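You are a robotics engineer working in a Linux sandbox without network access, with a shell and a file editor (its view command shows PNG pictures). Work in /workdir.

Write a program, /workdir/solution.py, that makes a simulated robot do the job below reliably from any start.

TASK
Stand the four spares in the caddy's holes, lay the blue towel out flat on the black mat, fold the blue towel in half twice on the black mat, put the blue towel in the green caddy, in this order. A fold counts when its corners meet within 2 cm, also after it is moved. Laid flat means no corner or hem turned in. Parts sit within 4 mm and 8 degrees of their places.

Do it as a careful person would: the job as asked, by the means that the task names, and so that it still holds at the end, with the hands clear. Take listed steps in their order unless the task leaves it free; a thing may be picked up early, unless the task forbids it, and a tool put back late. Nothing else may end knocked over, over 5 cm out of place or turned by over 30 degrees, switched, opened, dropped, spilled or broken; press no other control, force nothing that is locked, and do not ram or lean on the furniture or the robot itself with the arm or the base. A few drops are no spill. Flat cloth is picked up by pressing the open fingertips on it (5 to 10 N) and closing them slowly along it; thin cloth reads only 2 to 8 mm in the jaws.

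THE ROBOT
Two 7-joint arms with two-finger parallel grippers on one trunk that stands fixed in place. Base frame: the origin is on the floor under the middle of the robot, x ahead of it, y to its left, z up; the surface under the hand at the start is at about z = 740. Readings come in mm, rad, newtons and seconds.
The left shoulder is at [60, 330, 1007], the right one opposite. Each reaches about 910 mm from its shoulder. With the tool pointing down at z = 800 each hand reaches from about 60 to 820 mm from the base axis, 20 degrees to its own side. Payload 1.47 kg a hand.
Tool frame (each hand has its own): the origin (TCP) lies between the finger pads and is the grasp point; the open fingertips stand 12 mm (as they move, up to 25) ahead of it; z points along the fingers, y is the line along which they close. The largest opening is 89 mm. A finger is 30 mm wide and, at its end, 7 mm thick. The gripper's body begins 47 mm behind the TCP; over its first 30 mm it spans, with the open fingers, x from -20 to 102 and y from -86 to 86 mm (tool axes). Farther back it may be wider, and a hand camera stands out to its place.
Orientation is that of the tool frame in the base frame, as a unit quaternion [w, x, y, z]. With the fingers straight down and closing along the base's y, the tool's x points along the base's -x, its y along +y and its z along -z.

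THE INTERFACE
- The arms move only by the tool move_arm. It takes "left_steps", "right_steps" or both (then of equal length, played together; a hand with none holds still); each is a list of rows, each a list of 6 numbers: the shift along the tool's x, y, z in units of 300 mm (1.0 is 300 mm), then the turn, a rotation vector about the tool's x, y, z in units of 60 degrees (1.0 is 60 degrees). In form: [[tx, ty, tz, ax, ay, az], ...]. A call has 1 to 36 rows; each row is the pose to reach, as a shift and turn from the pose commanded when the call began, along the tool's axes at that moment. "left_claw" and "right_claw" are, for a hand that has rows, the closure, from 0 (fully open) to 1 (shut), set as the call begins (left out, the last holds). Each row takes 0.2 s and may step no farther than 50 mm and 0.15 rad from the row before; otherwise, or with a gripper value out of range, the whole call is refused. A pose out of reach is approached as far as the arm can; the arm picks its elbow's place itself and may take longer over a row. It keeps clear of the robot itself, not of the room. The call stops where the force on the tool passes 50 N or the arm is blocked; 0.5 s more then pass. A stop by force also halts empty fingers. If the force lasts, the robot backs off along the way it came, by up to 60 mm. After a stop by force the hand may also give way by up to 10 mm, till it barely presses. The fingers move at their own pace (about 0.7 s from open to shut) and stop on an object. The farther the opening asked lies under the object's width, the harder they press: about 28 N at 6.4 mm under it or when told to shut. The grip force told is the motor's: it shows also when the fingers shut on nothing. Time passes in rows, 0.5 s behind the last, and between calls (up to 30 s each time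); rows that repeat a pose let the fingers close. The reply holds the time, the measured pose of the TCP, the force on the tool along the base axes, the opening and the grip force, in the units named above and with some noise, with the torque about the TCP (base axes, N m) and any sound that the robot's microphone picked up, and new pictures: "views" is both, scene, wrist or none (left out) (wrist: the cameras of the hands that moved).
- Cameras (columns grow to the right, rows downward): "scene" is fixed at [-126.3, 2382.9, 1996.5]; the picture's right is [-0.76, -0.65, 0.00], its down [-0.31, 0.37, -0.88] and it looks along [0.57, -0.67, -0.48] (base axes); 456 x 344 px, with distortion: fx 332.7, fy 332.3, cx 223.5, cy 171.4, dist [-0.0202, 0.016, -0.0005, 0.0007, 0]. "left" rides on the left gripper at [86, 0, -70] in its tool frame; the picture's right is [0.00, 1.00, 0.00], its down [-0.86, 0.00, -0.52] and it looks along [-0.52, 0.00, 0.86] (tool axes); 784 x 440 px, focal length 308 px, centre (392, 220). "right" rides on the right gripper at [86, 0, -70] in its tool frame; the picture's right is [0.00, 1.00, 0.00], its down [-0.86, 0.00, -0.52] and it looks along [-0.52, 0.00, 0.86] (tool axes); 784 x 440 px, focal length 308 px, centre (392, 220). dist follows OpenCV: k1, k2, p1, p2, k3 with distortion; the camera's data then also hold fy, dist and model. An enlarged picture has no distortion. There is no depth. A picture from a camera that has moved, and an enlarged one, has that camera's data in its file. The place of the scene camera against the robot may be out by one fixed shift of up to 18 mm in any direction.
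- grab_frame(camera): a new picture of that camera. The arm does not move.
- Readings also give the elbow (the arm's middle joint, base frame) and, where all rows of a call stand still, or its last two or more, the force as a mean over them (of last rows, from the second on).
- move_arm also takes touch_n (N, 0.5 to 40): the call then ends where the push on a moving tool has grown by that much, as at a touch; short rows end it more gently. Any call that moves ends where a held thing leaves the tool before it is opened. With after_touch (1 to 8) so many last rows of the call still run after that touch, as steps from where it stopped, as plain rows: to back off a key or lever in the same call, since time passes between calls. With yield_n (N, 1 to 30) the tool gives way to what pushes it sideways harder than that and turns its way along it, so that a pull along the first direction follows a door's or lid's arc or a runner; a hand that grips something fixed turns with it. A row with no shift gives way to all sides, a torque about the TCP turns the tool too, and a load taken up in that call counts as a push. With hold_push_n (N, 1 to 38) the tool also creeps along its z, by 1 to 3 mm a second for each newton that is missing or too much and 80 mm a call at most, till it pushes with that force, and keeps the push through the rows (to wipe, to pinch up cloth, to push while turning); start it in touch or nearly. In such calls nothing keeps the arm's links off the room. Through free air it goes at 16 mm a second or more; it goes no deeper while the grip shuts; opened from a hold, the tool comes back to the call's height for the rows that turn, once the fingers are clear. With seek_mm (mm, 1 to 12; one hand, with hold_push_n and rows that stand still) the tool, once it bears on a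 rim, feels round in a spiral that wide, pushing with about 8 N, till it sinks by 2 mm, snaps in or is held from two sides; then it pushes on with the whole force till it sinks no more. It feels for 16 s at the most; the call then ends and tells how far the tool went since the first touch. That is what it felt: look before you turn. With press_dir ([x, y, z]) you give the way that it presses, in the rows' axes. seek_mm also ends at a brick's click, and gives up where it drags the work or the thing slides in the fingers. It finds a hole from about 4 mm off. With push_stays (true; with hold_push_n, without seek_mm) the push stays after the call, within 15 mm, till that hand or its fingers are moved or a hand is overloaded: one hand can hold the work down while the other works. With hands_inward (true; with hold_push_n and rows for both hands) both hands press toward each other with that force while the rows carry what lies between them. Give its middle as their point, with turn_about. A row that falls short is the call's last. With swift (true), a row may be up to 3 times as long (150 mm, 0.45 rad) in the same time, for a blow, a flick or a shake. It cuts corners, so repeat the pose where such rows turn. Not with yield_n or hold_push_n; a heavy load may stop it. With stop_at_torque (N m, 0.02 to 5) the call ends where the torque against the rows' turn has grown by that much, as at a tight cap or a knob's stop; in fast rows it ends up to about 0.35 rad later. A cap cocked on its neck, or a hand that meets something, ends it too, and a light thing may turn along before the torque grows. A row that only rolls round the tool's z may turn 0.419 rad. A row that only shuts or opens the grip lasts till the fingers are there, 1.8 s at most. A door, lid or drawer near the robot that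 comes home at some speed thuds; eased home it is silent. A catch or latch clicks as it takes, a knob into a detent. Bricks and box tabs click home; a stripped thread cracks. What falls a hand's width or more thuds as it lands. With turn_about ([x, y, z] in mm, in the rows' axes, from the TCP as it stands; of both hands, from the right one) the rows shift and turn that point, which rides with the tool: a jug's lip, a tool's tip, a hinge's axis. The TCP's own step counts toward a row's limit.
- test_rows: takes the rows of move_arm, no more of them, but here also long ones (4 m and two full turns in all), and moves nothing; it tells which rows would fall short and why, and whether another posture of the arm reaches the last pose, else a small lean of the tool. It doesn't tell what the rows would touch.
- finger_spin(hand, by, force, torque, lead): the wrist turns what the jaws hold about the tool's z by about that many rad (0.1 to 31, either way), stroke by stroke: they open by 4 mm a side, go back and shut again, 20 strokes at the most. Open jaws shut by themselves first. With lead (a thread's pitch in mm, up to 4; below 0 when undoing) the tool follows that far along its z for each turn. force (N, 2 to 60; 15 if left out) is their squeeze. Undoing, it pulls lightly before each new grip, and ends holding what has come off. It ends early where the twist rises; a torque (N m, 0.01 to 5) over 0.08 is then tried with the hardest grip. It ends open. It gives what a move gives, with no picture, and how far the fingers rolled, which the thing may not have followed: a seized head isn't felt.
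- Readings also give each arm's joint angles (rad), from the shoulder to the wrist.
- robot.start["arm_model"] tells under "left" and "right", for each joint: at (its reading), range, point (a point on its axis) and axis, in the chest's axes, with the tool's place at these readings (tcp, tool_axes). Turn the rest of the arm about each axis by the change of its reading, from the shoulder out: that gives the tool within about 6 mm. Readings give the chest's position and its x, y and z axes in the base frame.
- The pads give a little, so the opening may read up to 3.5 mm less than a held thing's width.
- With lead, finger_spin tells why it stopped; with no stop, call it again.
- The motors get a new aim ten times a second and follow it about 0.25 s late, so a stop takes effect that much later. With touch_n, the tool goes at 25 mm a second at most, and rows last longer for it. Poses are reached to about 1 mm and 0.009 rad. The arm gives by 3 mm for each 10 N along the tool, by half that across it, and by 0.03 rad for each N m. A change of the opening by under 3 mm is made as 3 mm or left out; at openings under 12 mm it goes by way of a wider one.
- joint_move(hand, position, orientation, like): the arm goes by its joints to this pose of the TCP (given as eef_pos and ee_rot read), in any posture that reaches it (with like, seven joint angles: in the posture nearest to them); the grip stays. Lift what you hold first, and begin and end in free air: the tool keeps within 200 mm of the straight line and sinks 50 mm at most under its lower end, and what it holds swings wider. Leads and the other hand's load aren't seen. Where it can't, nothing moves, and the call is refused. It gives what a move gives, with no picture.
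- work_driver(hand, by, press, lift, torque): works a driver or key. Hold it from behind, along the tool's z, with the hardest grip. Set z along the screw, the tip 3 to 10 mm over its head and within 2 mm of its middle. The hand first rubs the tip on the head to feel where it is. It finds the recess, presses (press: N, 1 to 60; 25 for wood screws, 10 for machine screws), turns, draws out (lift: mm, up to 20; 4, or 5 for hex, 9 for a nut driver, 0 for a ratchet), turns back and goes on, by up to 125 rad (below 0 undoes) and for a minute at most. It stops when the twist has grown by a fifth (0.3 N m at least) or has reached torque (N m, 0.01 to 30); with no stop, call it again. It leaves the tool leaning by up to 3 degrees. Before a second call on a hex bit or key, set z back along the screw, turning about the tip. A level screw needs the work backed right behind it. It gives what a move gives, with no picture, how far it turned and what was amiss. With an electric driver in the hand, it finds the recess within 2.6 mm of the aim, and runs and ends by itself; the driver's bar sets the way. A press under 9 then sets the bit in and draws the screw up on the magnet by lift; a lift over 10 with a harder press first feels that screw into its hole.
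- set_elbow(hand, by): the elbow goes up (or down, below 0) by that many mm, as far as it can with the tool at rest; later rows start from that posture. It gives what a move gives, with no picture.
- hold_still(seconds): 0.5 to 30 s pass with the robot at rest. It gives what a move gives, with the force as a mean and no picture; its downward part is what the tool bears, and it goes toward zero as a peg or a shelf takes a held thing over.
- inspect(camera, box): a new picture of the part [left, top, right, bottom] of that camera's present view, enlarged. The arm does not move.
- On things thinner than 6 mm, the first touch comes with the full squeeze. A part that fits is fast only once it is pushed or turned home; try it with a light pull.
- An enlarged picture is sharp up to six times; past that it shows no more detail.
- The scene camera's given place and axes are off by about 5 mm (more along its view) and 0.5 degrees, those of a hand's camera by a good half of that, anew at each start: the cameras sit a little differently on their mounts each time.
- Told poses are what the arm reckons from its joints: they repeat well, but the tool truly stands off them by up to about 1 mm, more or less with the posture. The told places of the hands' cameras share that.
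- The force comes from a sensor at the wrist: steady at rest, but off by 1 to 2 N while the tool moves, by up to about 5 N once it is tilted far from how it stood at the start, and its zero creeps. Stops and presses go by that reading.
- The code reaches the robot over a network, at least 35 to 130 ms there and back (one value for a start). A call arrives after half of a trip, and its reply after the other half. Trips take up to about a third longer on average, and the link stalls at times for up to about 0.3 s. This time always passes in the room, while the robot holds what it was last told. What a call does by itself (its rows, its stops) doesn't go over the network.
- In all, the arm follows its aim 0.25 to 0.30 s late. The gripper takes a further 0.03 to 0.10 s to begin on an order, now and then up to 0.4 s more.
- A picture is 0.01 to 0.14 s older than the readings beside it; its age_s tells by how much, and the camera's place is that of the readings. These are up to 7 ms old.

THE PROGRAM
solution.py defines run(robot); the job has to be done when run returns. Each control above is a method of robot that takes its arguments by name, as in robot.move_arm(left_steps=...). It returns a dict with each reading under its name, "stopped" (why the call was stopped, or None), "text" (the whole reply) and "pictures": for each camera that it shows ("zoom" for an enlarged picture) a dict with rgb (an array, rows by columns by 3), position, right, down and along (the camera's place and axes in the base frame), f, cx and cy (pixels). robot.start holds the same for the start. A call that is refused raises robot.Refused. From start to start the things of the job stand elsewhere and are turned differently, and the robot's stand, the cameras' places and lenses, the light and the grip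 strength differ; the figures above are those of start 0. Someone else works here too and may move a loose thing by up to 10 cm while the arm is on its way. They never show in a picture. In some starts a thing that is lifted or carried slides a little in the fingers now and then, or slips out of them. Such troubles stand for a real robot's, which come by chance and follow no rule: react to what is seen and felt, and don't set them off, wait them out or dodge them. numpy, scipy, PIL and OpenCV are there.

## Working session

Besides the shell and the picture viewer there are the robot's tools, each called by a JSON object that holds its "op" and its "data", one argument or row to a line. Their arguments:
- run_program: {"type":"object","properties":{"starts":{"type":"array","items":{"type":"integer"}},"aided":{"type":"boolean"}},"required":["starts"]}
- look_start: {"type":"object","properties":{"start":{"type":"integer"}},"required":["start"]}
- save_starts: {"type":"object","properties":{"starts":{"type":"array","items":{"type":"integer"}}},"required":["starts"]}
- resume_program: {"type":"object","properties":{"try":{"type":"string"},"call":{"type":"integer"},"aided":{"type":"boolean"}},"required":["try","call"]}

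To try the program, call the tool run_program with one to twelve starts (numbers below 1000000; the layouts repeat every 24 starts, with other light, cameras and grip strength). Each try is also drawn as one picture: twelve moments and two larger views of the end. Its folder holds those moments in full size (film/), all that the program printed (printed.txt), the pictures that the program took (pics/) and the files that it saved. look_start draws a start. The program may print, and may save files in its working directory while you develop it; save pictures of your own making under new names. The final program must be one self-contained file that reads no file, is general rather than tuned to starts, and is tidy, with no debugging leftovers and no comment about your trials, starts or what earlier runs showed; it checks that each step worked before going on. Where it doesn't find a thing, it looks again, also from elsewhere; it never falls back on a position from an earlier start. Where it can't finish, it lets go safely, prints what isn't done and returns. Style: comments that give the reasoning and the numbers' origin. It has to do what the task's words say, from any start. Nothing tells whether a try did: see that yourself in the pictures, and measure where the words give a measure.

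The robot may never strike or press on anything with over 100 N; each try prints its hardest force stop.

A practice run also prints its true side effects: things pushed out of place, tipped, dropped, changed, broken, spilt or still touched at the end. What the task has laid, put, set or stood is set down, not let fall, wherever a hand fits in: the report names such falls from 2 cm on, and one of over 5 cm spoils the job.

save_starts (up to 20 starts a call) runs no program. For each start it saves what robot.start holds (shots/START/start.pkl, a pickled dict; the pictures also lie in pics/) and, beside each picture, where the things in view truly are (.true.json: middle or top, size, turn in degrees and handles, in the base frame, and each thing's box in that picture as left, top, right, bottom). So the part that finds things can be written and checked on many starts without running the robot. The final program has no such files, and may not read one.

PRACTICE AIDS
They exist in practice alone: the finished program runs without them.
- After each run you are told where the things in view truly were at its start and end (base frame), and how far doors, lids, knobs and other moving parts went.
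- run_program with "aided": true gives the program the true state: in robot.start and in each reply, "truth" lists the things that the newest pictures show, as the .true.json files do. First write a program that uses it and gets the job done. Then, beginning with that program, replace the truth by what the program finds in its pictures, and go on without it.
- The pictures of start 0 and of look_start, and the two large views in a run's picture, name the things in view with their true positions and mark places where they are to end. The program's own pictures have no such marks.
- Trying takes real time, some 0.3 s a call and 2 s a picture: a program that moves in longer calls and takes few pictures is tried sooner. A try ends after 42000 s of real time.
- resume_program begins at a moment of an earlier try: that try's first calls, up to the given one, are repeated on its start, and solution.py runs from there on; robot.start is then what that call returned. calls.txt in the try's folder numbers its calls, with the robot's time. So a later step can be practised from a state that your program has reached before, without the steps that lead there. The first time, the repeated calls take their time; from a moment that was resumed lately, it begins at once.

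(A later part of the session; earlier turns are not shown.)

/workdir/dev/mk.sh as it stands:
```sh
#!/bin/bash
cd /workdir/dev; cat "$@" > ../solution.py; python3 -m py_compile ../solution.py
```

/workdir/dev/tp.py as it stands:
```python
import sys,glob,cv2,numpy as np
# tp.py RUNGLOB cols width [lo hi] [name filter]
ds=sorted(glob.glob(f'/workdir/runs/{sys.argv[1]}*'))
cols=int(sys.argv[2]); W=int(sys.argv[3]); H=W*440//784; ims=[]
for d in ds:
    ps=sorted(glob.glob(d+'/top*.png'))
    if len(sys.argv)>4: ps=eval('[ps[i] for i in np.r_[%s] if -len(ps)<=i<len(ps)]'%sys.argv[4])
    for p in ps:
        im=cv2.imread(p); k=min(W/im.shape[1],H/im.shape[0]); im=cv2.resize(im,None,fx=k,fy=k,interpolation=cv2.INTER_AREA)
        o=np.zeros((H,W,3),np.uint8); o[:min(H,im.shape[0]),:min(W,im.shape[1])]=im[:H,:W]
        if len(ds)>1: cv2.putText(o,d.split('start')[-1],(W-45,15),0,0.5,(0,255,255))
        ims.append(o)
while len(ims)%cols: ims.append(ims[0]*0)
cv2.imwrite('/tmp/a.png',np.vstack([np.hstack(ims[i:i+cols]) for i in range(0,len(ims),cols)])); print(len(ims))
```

{"op": "run_program", "data": {
  "starts": [2,3],
  "aided": true
}}

```text
start 2: the program ran to its end; ended at 102 s after 73 calls; force stops 0; side effects: none; picture: runs/045_start2/film.png
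truly, at the start (base frame, mm): grease pot middle [667.0, 8.0, 770.0], turned -114.0 degrees; oil phial middle [695.0, -90.0, 785.0], turned -99.0 degrees; plug carton middle [683.0, -198.0, 780.0], turned -113.0 degrees; tube spanner middle [627.0, -121.0, 778.0], turned -95.0 degrees; blue towel middle [727.0, 218.0, 759.0], its own corners [[699.0, 221.0, 741.0], [672.0, 152.0, 765.0], [665.0, 182.0, 772.0], [830.0, 277.0, 741.0]], 23% lying open; black mat top [690.0, -85.0, 743.0], turned -90.0 degrees; green caddy top [648.0, -405.0, 744.0], turned -90.0 degrees; green caddy middle [675.0, -405.0, 757.0], turned -90.0 degrees
truly, at the end (base frame, mm): grease pot middle [655.0, 47.0, 763.0], turned -157.0 degrees; oil phial middle [666.0, -139.0, 759.0], turned -22.0 degrees; plug carton middle [673.0, -243.0, 755.0], turned -8.0 degrees; tube spanner middle [631.0, -164.0, 754.0], turned -178.0 degrees; blue towel middle [727.0, 218.0, 759.0], its own corners [[699.0, 221.0, 741.0], [672.0, 152.0, 765.0], [665.0, 182.0, 772.0], [830.0, 277.0, 741.0]], 23% lying open; black mat top [690.0, -85.0, 743.0], turned -90.0 degrees; green caddy top [648.0, -405.0, 744.0], turned -90.0 degrees; green caddy middle [675.0, -405.0, 757.0], turned -90.0 degrees
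24 swing 60 -306.2 [ 677.4 -195.   918.7] [ 669.7 -246.   830.7]
66 swing 30 -272.0 [689.  -90.6 914.9] [ 684.4 -135.9  827.4]
102 real 81.3

start 3: the program crashed; ended at 23 s after 18 calls; force stops 0; side effects: none; picture: runs/045_start3/film.png
truly, at the start (base frame, mm): grease pot middle [676.0, -16.0, 770.0], turned -111.0 degrees; oil phial middle [718.0, -226.0, 785.0], turned -101.0 degrees; plug carton middle [743.0, -152.0, 780.0], turned -83.0 degrees; tube spanner middle [608.0, -121.0, 778.0], turned -63.0 degrees; blue towel middle [727.0, 218.0, 759.0], its own corners [[699.0, 221.0, 741.0], [672.0, 152.0, 765.0], [665.0, 182.0, 772.0], [830.0, 277.0, 741.0]], 23% lying open; black mat top [690.0, -85.0, 743.0], turned -90.0 degrees; green caddy top [648.0, -405.0, 744.0], turned -90.0 degrees; green caddy middle [675.0, -405.0, 757.0], turned -90.0 degrees
truly, at the end (base frame, mm): grease pot middle [676.0, -16.0, 770.0], turned -111.0 degrees; oil phial middle [717.0, -229.0, 785.0], turned -97.0 degrees; plug carton middle [743.0, -152.0, 780.0], turned -83.0 degrees; tube spanner middle [608.0, -121.0, 778.0], turned -63.0 degrees; blue towel middle [727.0, 218.0, 759.0], its own corners [[699.0, 221.0, 741.0], [672.0, 152.0, 765.0], [665.0, 182.0, 772.0], [830.0, 277.0, 741.0]], 23% lying open; black mat top [690.0, -85.0, 743.0], turned -90.0 degrees; green caddy top [648.0, -405.0, 744.0], turned -90.0 degrees; green caddy middle [675.0, -405.0, 757.0], turned -90.0 degrees
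23 real 18.3
Traceback (most recent call last):
  File "solution.py", line 875, in run
    try: topple(rig, mat)
         ~~~~~~^^^^^^^^^^
  File "solution.py", line 866, in topple
    rig.rise('right', 100)
    ~~~~~~~~^^^^^^^^^^^^^^
  File "solution.py", line 363, in rise
    self.move({hand: (self.position(hand) + by * UP, None) for hand in hands}, jaws)
    ~~~~~~~~~^^^^^^^^^^^^^^^^^^^^^^^^^^^^^^^^^^^^^^^^^^^^^^^^^^^^^^^^^^^^^^^^^^^^^^^
  File "solution.py", line 336, in move
    raise Setback(f'a move was stopped ({self.stopped})')
<run_path>.Setback: a move was stopped (stopped in row 3 (right hand): the held thing left the tool; the commanded pose is now the measured one)
```

```bash
cd /workdir/dev; rm /tmp/a.png; python3 tp.py 045 3 560 1:7
```

```text
6
```

View /tmp/a.png

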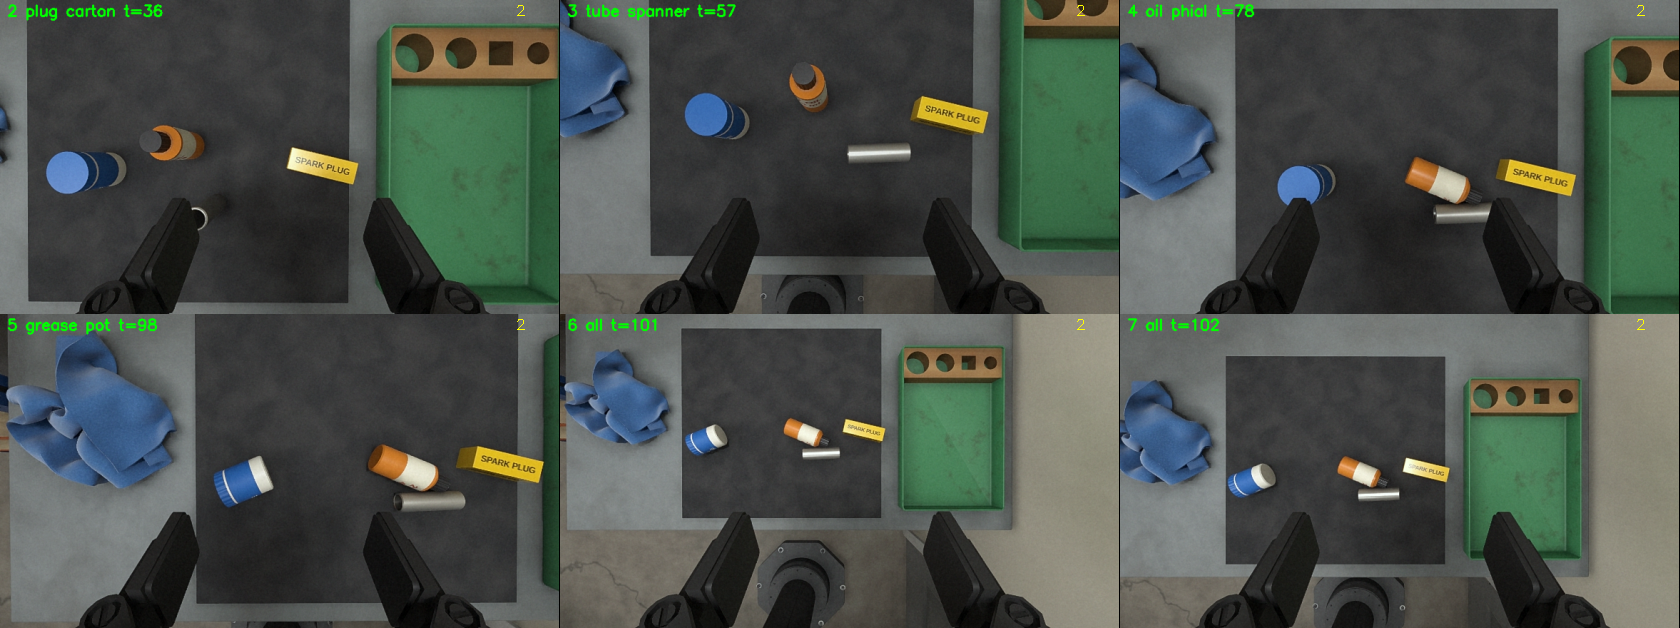

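```bash
cd /workdir/src && ls -la && cat mk.sh && cat a_base.py
```

```text
total 64
drwxr-xr-x 2 agent agent  4096 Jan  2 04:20 .
drwxr-xr-x 9 agent agent  4096 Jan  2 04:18 ..
-rw-r--r-- 1 agent agent 18092 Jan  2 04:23 a_base.py
-rw-r--r-- 1 agent agent  8379 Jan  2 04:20 b_find.py
-rw-r--r-- 1 agent agent 11647 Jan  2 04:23 c_spares.py
-rw-r--r-- 1 agent agent  3909 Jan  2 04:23 dbg.py
-rwxr-xr-x 1 agent agent   240 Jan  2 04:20 mk.sh
-rw-r--r-- 1 agent agent  1215 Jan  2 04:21 t1.py
#!/bin/bash
# usage: mk.sh entry.py  (dev build)
cd /workdir/src; cat a_base.py b_find.py c_spares.py $(ls d_*.py 2>/dev/null) dbg.py $1 > ../solution.py; python3 -m py_compile ../solution.py; python3 -m pyflakes ../solution.py 2>/dev/null
"""Stand four spares in a caddy, then spread a towel, fold it twice and lay it in the caddy.

Lengths are in mm and angles in degrees, in the base frame. All places come from the hand cameras;
the scene camera is too far off to be of use. Only the things' sizes and colours are given here.
"""
from collections import namedtuple

import cv2
import numpy as np
from scipy.ndimage import map_coordinates
from scipy.optimize import least_squares
from scipy.spatial.transform import Rotation

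UP = np.array([0., 0., 1.])
HANDS = ('left', 'right')
OTHER = {'left': 'right', 'right': 'left'}
SIDE = {'left': 1, 'right': -1}
SHOULDER = {hand: np.array([60., 330. * SIDE[hand]]) for hand in HANDS}
WIDE = 88.8                              # the full opening, as it reads
CAMERA = np.array([86., 0., -70.])       # a hand camera in its tool's frame
FINGERTIP = (((15, 47.5, 10.1), (15, 50.5, 10.1)),      # an open finger's outline, in the tool's frame:
             ((15, 52.4, 8), (15, 52.4, -3)),           # its front edge, its back, the end of its pad
             ((-8, 45.4, 11.5), (10, 45.4, 11.5)))
LOOK_DOWN = 31                           # with this lean of the tool its camera looks straight down
ELBOW_UP = {'left': [0.3, -0.2, 0., 2.2, -0.3, 0.5, 0.6],       # joint angles of the working postures
            'right': [0., -0.2, 0.2, 2.2, -0.2, 0.5, 0.4]}
ELBOW_LIMIT = -378                       # the wall is at y = -545, and the elbow's housing is bulky

MAT = 743.                               # the told table height and 3 mm of mat
CADDY_FLOOR, BLOCK_TOP, CADDY_RIM = MAT + 1, MAT + 29, MAT + 31

# Hue from, hue to, least saturation, after white balance. Glare pales the pot's lid and the
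# carton's top, so their limits are low; wood (0.5) differs from the phial (0.75) in saturation.
COLOURS = {'blue': (195, 235, 0.22), 'green': (100, 165, 0.25), 'yellow': (41, 66, 0.42),
           'orange': (12, 37, 0.66), 'wood': (20, 42, 0.36)}


class Setback(Exception):
    """A step has not worked out."""


# ---------------------------------------------------------------------------------- geometry

def unit(vector):
    return np.asarray(vector, float) / np.linalg.norm(vector)


def distance(a, b):
    return float(np.linalg.norm(np.subtract(a, b)))


def wrap(angle, period=360):
    """The equal angle nearest to zero."""
    return (angle + period / 2) % period - period / 2


def toward(heading):
    """The level unit vector with this heading."""
    return np.array([np.cos(np.radians(heading)), np.sin(np.radians(heading)), 0.])


def heading_of(vector):
    return float(np.degrees(np.arctan2(vector[1], vector[0])))


def at_height(point, z):
    return np.array([point[0], point[1], z], float)


def turn(axis, angle):
    return Rotation.from_rotvec(np.radians(angle) * np.asarray(axis, float)).as_matrix()


def turn_between(first, second):
    """The rotation vector (rad) from one orientation to another, in the first one's axes."""
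    return Rotation.from_matrix(first.T @ second).as_rotvec()


def tool(heading=0., lean=0., roll=0.):
    """The orientation with the fingers leaning from straight down toward the heading.

    At roll 0 the camera is on the upper, far side and the jaws close across the heading.
    """
    return turn(UP, heading) @ turn([0, -1, 0], lean) @ np.diag([1., -1., -1.]) @ turn(UP, roll)


def bearing(hand, point):
    """The heading from a hand's shoulder to a point. Leaning this way is easiest on the wrist."""
    return heading_of(np.asarray(point[:2]) - SHOULDER[hand])


def outstretched(hand, point, lean, roll=0.):
    return np.array(point, float), tool(bearing(hand, point), lean, roll)


def looking(eye, axes=tool(0, LOOK_DOWN)):
    """The tool's pose that puts its camera at the eye."""
    return np.asarray(eye, float) - axes @ CAMERA, axes


def finger_length(opening):
    """How far the fingertips stand ahead of the TCP: 12 mm when open, 24 when shut.

    The fingers swing on links of 55 mm whose pivots lie 8.9 mm off the middle.
    """
    return np.sqrt(55 ** 2 - (opening / 2 - 8.9) ** 2) - 30.04


def meeting_point(lines):
    """The point nearest to all (origin, direction) lines, and its greatest distance from them."""
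    across = [np.eye(3) - np.outer(way, way) for _, way in lines]
    point = np.linalg.solve(sum(across), sum(a @ origin for a, (origin, _) in zip(across, lines)))
    return point, max(np.linalg.norm(np.cross(point - origin, way)) for origin, way in lines)


def circle(radius, count=32, phase=0.):
    angles = np.radians(phase + np.arange(count) * 360 / count)
    return radius * np.c_[np.cos(angles), np.sin(angles)]


# ---------------------------------------------------------------------------------- pictures

def sample(image, pixels):
    """Interpolated values of a one-channel image; a pixel's middle lies at +0.5."""
    return map_coordinates(image, [pixels[..., 1] - .5, pixels[..., 0] - .5], order=1, mode='nearest')


def patches(mask, least=1):
    """The outer contours of a mask's patches, largest first, in pixel coordinates."""
    contours = cv2.findContours(mask.astype(np.uint8), cv2.RETR_EXTERNAL, cv2.CHAIN_APPROX_NONE)[0]
    contours = sorted(contours, key=cv2.contourArea, reverse=True)
    return [c[:, 0] + .5 for c in contours if cv2.contourArea(c) >= least]


def opened(mask, size=3):
    return cv2.morphologyEx(mask.astype(np.uint8), cv2.MORPH_OPEN, np.ones((size, size)))


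def area_of(polygon):
    return cv2.contourArea(np.float32(polygon[:, :2]))


class Box(namedtuple('Box', 'centre heading length width')):
    """A level rectangle; its length lies along the heading."""

    @classmethod
    def around(cls, points, near=0.):
        """The smallest one that holds the points, with the heading nearest to `near`."""
        centre, sides, angle = cv2.minAreaRect(np.float32(np.asarray(points)[:, :2]))
        heading = near + wrap(angle - near, 90)
        if round((heading - angle) / 90) % 2:
            sides = sides[::-1]
        return cls(at_height(centre, MAT), heading, *sides)

    def point(self, ahead=0., left=0., z=MAT):
        return at_height(self.centre + ahead * toward(self.heading) + left * toward(self.heading + 90), z)

    def local(self, points):
        """Ahead and to the left of the middle."""
        return (np.asarray(points)[..., :2] - self.centre[:2]) @ turn(UP, self.heading)[:2, :2]

    def holds(self, points, margin=0.):
        return (np.abs(self.local(points)) <= np.array([self.length, self.width]) / 2 + margin).all(-1)


class View:
    """A hand camera's picture, corrected for the camera's seat and its colour cast."""

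    def __init__(self, picture, shift=np.zeros(3), gains=1.):
        self.axes = np.array([picture[key] for key in ('right', 'down', 'along')], float).T
        self.eye = np.array(picture['position'], float) + self.axes @ shift
        self.focal = picture['f']
        self.middle = np.array([picture['cx'], picture['cy']], float)
        self.rgb = np.float32(picture['rgb'] * gains)
        smooth = cv2.GaussianBlur(self.rgb, (0, 0), 0.7)
        self.grey = smooth.mean(2)
        self.hue, self.saturation, self.value = cv2.split(cv2.cvtColor(smooth, cv2.COLOR_RGB2HSV))

    def pixels(self, points):
        local = (np.asarray(points, float) - self.eye) @ self.axes
        return self.middle + self.focal * local[..., :2] / np.maximum(local[..., 2:], 1)

    def rays(self, pixels):
        flat = (np.asarray(pixels, float) - self.middle) / self.focal
        rays = np.concatenate([flat, np.ones_like(flat[..., :1])], -1) @ self.axes.T
        return rays / np.linalg.norm(rays, axis=-1, keepdims=True)

    def on_level(self, pixels, z):
        rays = self.rays(pixels)
        return self.eye + rays * (z - self.eye[2]) / np.minimum(rays[..., 2:], -0.01)

    def mask(self, colour):
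        first, last, least = COLOURS[colour]
        return (self.hue > first) & (self.hue < last) & (self.saturation > least) & (self.value > 25)

    def inside(self, pixels, margin=2):
        return ((pixels > margin) & (pixels < np.array(self.grey.shape[::-1]) - margin)).all(-1)


# ---------------------------------------------------------------------------------- the robot

class Arm:
    """One arm's kinematics, to foresee where its elbow will go."""

    def __init__(self, model, chest):
        self.zero = np.array(model['at'])
        self.limits = np.array(model['range']).T
        self.pivots = np.array(model['point']) + chest
        self.hinges = np.array([unit(axis) for axis in model['axis']])
        self.tcp = np.array(model['tcp']) + chest
        self.tool_axes = Rotation.from_matrix(np.array(model['tool_axes']).T).as_matrix()

    def forward(self, joints):
        """The tool's pose, and each joint's pivot and axis."""
        turns = Rotation.from_rotvec(self.hinges * (joints - self.zero)[:, None]).as_matrix()
        axes, shift, pivots, hinges = np.eye(3), np.zeros(3), [], []
        for pivot, hinge, joint in zip(self.pivots, self.hinges, turns):
            pivots.append(axes @ pivot + shift)
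            hinges.append(axes @ hinge)
            axes, shift = axes @ joint, shift + axes @ (pivot - joint @ pivot)
        return axes @ self.tcp + shift, axes @ self.tool_axes, np.array(pivots), np.array(hinges)

    def reach(self, joints, pose, elbow_y=None):
        """The joints that give the pose with the least change, as rows do, and the elbow's y.

        With elbow_y the one joint to spare is used to bring the elbow there.
        """
        for _ in range(40):
            point, axes, pivots, hinges = self.forward(joints)
            error = np.r_[pose[0] - point, 200 * axes @ turn_between(axes, pose[1])]    # 200 mm a radian
            slopes = np.vstack([np.cross(hinges, point - pivots).T, 200 * hinges.T])
            if elbow_y is not None:
                error = np.r_[error, 0.2 * (elbow_y - pivots[3, 1])]
                slopes = np.vstack([slopes, 0.2 * np.cross(hinges, pivots[3] - pivots)[:, 1] * (np.arange(7) < 3)])
            if np.linalg.norm(error) < 0.3:
                break
            change = slopes.T @ np.linalg.solve(slopes @ slopes.T + 100 * np.eye(len(error)), error)
            joints = np.clip(joints + change * min(1, 0.3 / np.abs(change).max()), *self.limits)
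        return joints, pivots[3, 1]

    def outmost_elbow(self, joints, path):
        outmost = np.inf
        for pose in path:
            joints, elbow_y = self.reach(joints, pose)
            outmost = min(outmost, elbow_y)
        return outmost


class Rig:
    """The robot, moved by poses in the base frame."""

    def __init__(self, robot):
        self.robot = robot
        self.reply = robot.start
        dbg_start(robot)  #DBG
        self.arms = {hand: Arm(robot.start['arm_model'][hand], np.array(robot.start['chest position'])) for hand in HANDS}
        self.shift = {hand: np.zeros(3) for hand in HANDS}
        self.gains = {hand: np.ones(3) for hand in HANDS}
        self.stopped = None

    def position(self, hand):
        return np.array(self.reply[hand + '_eef_pos'], float)

    def axes(self, hand):
        w, x, y, z = self.reply[hand + '_ee_rot']
        return Rotation.from_quat([x, y, z, w]).as_matrix()

    def pose(self, hand):
        return self.position(hand), self.axes(hand)

    def joints(self, hand):
        return np.array(self.reply[hand + '_joint angles'])

    def reaches(self, hand, pose):
        """Whether the arm gets there with its elbow still bent; at 0.7 rad it is nearly straight."""
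        arm = self.arms[hand]
        joints = arm.reach(np.array(ELBOW_UP[hand]), pose)[0]
        return distance(arm.forward(joints)[0], pose[0]) < 2 and joints[3] > 0.7

    def opening(self, hand):
        return self.reply[hand + '_opening']

    def call(self, control, **arguments):
        try:
            self.reply = getattr(self.robot, control)(**arguments)
        except self.robot.Refused as refusal:
            raise Setback(f'{control} was refused: {refusal}')
        self.stopped = self.reply['stopped']
        dbg_call(self, control)  #DBG

    def view(self, hand):
        reply = self.robot.grab_frame(camera=hand)
        dbg_truth(reply)  #DBG
        return View(reply['pictures'][hand], self.shift[hand], self.gains[hand])

    def play(self, paths, jaws=None, **options):
        """Plays one pose a row, 36 rows a call, until a call is stopped."""
        for first in range(0, len(next(iter(paths.values()))), 36):
            arguments = dict(options)
            for hand, path in paths.items():
                origin, axes = self.pose(hand)
                arguments[hand + '_steps'] = [
                    np.r_[axes.T @ (point - origin) / 300, np.degrees(turn_between(axes, goal)) / 60].tolist()
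                    for point, goal in path[first:first + 36]]
                opening = jaws.get(hand) if isinstance(jaws, dict) else jaws
                if opening is not None:
                    arguments[hand + '_claw'] = float(np.clip(1 - opening / WIDE, 0, 1))
            self.call('move_arm', **arguments)
            if self.stopped:
                break

    def move(self, routes, jaws=None, step=35., rest=0, **options):
        """Moves hands through (point, axes) poses together, `step` mm a row; None keeps a value.

        Without a touch guard or a push, a stop or a pose that is not reached is a setback.
        """
        routes = {hand: route if isinstance(route, list) else [route] for hand, route in routes.items()}
        paths = {hand: [self.pose(hand)] for hand in routes}
        for leg in range(max(map(len, routes.values()))):
            legs = {}
            for hand, route in routes.items():
                origin, axes = paths[hand][-1]
                point, goal = route[min(leg, len(route) - 1)]
                legs[hand] = (origin, axes, np.zeros(3) if point is None else point - origin,
                              np.zeros(3) if goal is None else turn_between(axes, goal))
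            rows = int(max(max(np.linalg.norm(shift) / step, np.linalg.norm(spin) / 0.13)
                           for _, _, shift, spin in legs.values())) + 1
            for hand, (origin, axes, shift, spin) in legs.items():
                paths[hand] += [(origin + shift * part, axes @ Rotation.from_rotvec(spin * part).as_matrix())
                                for part in np.arange(1, rows + 1) / rows]
        if 'right' in paths:
            self.keep_elbow_in(paths['right'])
        self.play({hand: path[1:] + path[-1:] * rest for hand, path in paths.items()}, jaws, **options)
        if not options:
            if self.stopped:
                raise Setback(f'a move was stopped ({self.stopped})')
            for hand, path in paths.items():
                if distance(self.position(hand), path[-1][0]) > 25:
                    raise Setback(f'the {hand} hand did not reach {path[-1][0].round()}')

    def keep_elbow_in(self, path):
        """Swings the right elbow inward first if the path would take it to the wall."""
        arm, joints = self.arms['right'], self.joints('right')
        pose = arm.forward(joints)[:2]
        now = self.reply['right_elbow'][1]
        if arm.outmost_elbow(joints, path) > min(ELBOW_LIMIT, now - 3):
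            return
        for inward in range(30, 211, 30):
            joints = arm.reach(joints, pose, now + inward)[0]
            if arm.outmost_elbow(joints, path) > ELBOW_LIMIT + 15:
                say('swing', inward, now, self.position('right'), path[-1][0])  #DBG
                self.posture('right', path[0], joints.tolist())
                return
        raise Setback('the right elbow would meet the wall')

    def grip(self, hands, opening, **options):
        """Opens or shuts the jaws in place; such a row lasts till the fingers are there."""
        hands = [hands] if isinstance(hands, str) else hands
        self.play({hand: [self.pose(hand)] for hand in hands}, opening, **options)

    def rise(self, hands, by, jaws=None):
        hands = [hands] if isinstance(hands, str) else hands
        self.move({hand: (self.position(hand) + by * UP, None) for hand in hands}, jaws)

    def posture(self, hand, pose, like):
        """Goes to a pose by the joints. Rows let the elbow drift; this sets it right again."""
        x, y, z, w = Rotation.from_matrix(pose[1]).as_quat().tolist()
        self.call('joint_move', hand=hand, position=pose[0].tolist(), orientation=[w, x, y, z], like=like)
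        if self.stopped:
            raise Setback(f'the {hand} arm was stopped ({self.stopped})')

    def calibrate(self, hand, views):
        """Finds how a camera sits from where it sees the tips of the open fingers.

        The fingers are dark and ride with the camera, so they stay dark in the brightest of
        several pictures. What is left, a turn of about 0.3 degrees, is 0.5 mm at working range.
        """
        image = np.log(np.max([view.grey for view in views], 0) + 20)
        lean = np.radians(LOOK_DOWN)
        to_camera = np.array([[0, 1, 0], [-np.cos(lean), 0, -np.sin(lean)], [-np.sin(lean), 0, np.cos(lean)]])
        shifts = np.stack(np.meshgrid(*[np.arange(-32, 32, 0.5)] * 2), -1).reshape(-1, 1, 2)
        lines = []
        for side in (1, -1):
            score = 0
            for ends in FINGERTIP:
                local = (np.linspace(*ends, 8) * [1, side, 1] - CAMERA) @ to_camera.T
                pixels = views[0].middle + views[0].focal * local[:, :2] / local[:, 2:]
                outward = side * unit(pixels[-1] - pixels[0])[::-1] * [1.5, -1.5]
                score = score + (sample(image, pixels + shifts + outward)
                                 - sample(image, pixels + shifts - outward)).mean(1).clip(0) ** 0.5
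            tip = to_camera @ (np.mean(FINGERTIP[0], 0) * [1, side, 1] - CAMERA)
            seen = tip[:2] / tip[2] + shifts[score.argmax(), 0] / views[0].focal
            lines.append((tip, unit([*seen, 1])))
        shift, miss = meeting_point(lines)
        if miss < 1.5 and np.abs(shift).max() < 14:
            self.shift[hand] = shift
```

```bash
cd /workdir/src && cat b_find.py
```

```text
# ---------------------------------------------------------------------------------- finding things

# rings: (radius, height) of the coloured part of the body. hole: its width in the caddy's block.
# grip: how far above its foot a spare is taken, near its top so that the fingers clear the block.
Spare = namedtuple('Spare', 'name colour width height rings hole grip')
TUBE = Spare('tube spanner', None, 22, 70, ((11, 0), (11, 70)), 23.3, 60)
POT = Spare('grease pot', 'blue', 41, 54, ((20, 7), (20.5, 54)), 41.3, 48)
CARTON = Spare('plug carton', 'yellow', 24, 75, ((17, 0), (17, 75)), 25.5, 63)
PHIAL = Spare('oil phial', 'orange', 32, 84, ((16, 0), (16, 61), (11, 67)), 33.4, 59)
# The narrow gaps between the holes suit this order best.
SPARES = (TUBE, POT, CARTON, PHIAL)

# foot: the middle of the bottom face. heading: of a side if it stands, of its top if it lies.
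# misfit: how far (mm) the outline seen is from the one expected.
Place = namedtuple('Place', 'foot heading lying misfit')
Caddy = namedtuple('Caddy', 'box block holes')   # the box heads toward the block's end


def find_mat(view):
    """The mat is the large patch darker than the table (0.6 times as bright) and without colour."""
    grid = np.stack(np.meshgrid(np.arange(400., 1000, 2), np.arange(-500., 400, 2), [MAT]), -1)[:, :, 0]
    pixels = view.pixels(grid)
    grey, saturation = sample(view.grey, pixels), sample(view.saturation, pixels)
    plain = view.inside(pixels) & (saturation < 0.2)
    ahead = plain & (pixels[..., 1] < 250)         # the fingers begin below this row
    limit = cv2.threshold(grey[ahead].clip(0, 255).astype(np.uint8), 0, 255, cv2.THRESH_OTSU)[0]
    level = np.median(grey[ahead & (grey < limit)])
    found = patches(opened(plain & (grey < 1.28 * level) & (grey > 0.72 * level), 15), 150 ** 2)
    if found:
        mat = Box.around((found[0] - .5) * 2 + grid[0, 0, :2])
        if area_of(found[0]) * 4 > 0.7 * mat.length * mat.width:
            return mat


def white_balance(view, mat):
    """The gains that make the mat grey."""
    grid = [mat.point(ahead, left) for ahead in range(-60, 160, 10) for left in range(-160, 160, 10)]
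    pixels = view.pixels(grid)
    columns, rows = pixels[view.inside(pixels)].astype(int).T
    colour = np.median(view.rgb[rows, columns], 0)
    return colour.mean() / colour


def find_caddy(view):
    """The green tray, and the wooden block across one end of it."""
    green = opened(view.mask('green'), 2)
    found = patches(cv2.dilate(green, np.ones((3, 3))), 2000)
    if not found or not view.inside(found[0]).all():
        return None
    box = Box.around(view.on_level(found[0], CADDY_RIM))
    if box.width > box.length:
        box = Box.around(view.on_level(found[0], CADDY_RIM), box.heading + 90)
    rows, columns = np.nonzero(opened(view.mask('wood') & (view.saturation < COLOURS['orange'][2])))
    wood = view.on_level(np.c_[columns, rows] + .5, BLOCK_TOP)
    wood = wood[box.holds(wood)]
    if len(wood) < 200:
        return None
    if np.median(box.local(wood)[:, 0]) < 0:
        box = box._replace(heading=wrap(box.heading + 180))
    # The block takes up the last 60 mm of the tray.
    return Caddy(box, Box(box.point(box.length / 2 - 32), box.heading, 60, box.width), {})


def outline_of(spare, width, heading, count=32):
    """Points along the outline of a spare's cross-section, or of its hole."""
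    ring = circle(width / 2, count)
    if spare is CARTON:
        ring = (ring * (width / 2) / np.abs(ring).max(1, keepdims=True)) @ turn(UP, -heading)[:2, :2]
    return np.c_[ring, np.zeros(count)]


def contrast(view, image, centres, outer, inner):
    """How much higher the image is on the outer outline than on the inner, all the way round.

    It is the mean of the two weakest of eight sectors, so a mere arc of an edge does not count.
    """
    step = sample(image, view.pixels(centres[:, None] + outer)) - sample(image, view.pixels(centres[:, None] + inner))
    return np.sort(step.reshape(len(centres), 8, -1).mean(2), 1)[:, :2].mean(1)


def best_spot(score, box, z, step=1.5):
    """Where in the box the score is highest: first on a grid, then to a fifth of a millimetre."""
    def grid(reach_ahead, reach_left, step):
        ahead, left = np.meshgrid(np.arange(-reach_ahead, reach_ahead, step), np.arange(-reach_left, reach_left, step))
        return np.c_[ahead.ravel(), left.ravel(), 0 * left.ravel()] @ turn(UP, -box.heading)

    spots = box.point(z=z) + grid(box.length / 2, box.width / 2, step)
    spots = spots[score(spots).argmax()] + grid(3, 3, 0.2)
    scores = score(spots)
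    return spots[scores >= scores.max() - 0.1 * abs(scores.max())].mean(0), scores.max()


def find_hole(view, caddy, spare):
    """The middle of the spare's hole: the spot with wood all round an outline of its size."""
    wood = np.log(view.rgb[..., 0] + 10)          # the block's top is redder and lighter than any hole
    outer, inner = (outline_of(spare, spare.hole + more, caddy.box.heading) for more in (3, -3))
    hole, score = best_spot(lambda spots: contrast(view, wood, spots, outer, inner), caddy.block, BLOCK_TOP)
    DBG['hole'] = score  #DBG
    return hole if score > 0.25 else None


def body_points(spare, foot, heading, lying):
    """Points on the rims of a spare's coloured body."""
    if spare is CARTON:
        section = circle(1, 4, 45)
    else:
        section = circle(1, 24)
    points = np.vstack([np.c_[radius * section, np.full(len(section), z)] for radius, z in spare.rings])
    return foot + points @ (turn(UP, heading) @ turn([0, 1, 0], 90 * lying)).T


def middle_of(spare, place):
    return place.foot + spare.height / 2 * (toward(place.heading) if place.lying else UP)


def fit_body(view, spare, pixels):
    """The standing or lying place whose outline matches that of these pixels best.

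    Convex outlines are compared by how far they reach in each of 24 directions.
    """
    ways = circle(1, 24)
    reach = (pixels @ ways.T).max(0) + 0.5
    rough = view.on_level((pixels.min(0) + pixels.max(0)) / 2, MAT + 25)
    scale = (view.eye[2] - MAT - 25) / view.focal
    places = []
    for lying, heading in ((False, 0), (False, 45), (True, 0), (True, 60), (True, 120)):
        def place_of(values):
            foot = at_height(values, MAT)
            if lying:
                foot += spare.width / 2 * UP - spare.height / 2 * toward(values[2])
            return foot, values[2], lying

        def misfit(values):
            return scale * ((view.pixels(body_points(spare, *place_of(values))) @ ways.T).max(0) - reach)

        fit = least_squares(misfit, [*rough[:2], heading], loss='soft_l1', diff_step=None, max_nfev=25)
        places.append(Place(*place_of(fit.x), float(np.sqrt(np.mean(fit.fun ** 2)))))
    return min(places, key=lambda place: place.misfit)


def find_tube(view, area):
    """A standing tube shows as a bright ring round a dark bore."""
    light = np.log(view.grey + 10)
    ring, bore, beside = (outline_of(TUBE, width, 0, 16) for width in (20, 13, 27))

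    def score(spots):
        return np.minimum(contrast(view, light, spots, ring, bore), contrast(view, light, spots, ring, beside) + 0.3)

    top, strength = best_spot(score, area, MAT + TUBE.height, 2)
    DBG['tube'] = strength  #DBG
    return Place(at_height(top, MAT), 0., False, 0.) if strength > 0.35 else None


def find_spare(view, spare, area):
    """The spare's place within the area, or None."""
    if spare is TUBE:
        return find_tube(view, area)
    # The label parts a body's colour into pieces, which 25 mm of closing join again.
    mask = opened(view.mask(spare.colour), 2)
    gap = int(25 * view.focal / (view.eye[2] - MAT)) | 1
    joined = cv2.dilate(mask, cv2.getStructuringElement(cv2.MORPH_ELLIPSE, (gap, gap))) if spare is PHIAL else mask
    count, labels = cv2.connectedComponents(cv2.dilate(joined, np.ones((5, 5))))
    places = []
    for label in range(1, count):
        rows, columns = np.nonzero(mask & (labels == label))
        pixels = np.c_[columns, rows] + .5
        size = len(pixels) * ((view.eye[2] - MAT - 30) / view.focal) ** 2
        if 150 < size < 9000 and area.holds(view.on_level(pixels.mean(0), MAT + 30)):
            places.append(fit_body(view, spare, pixels))
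    return min((place for place in places if place.misfit < 12), key=lambda place: place.misfit, default=None)
```

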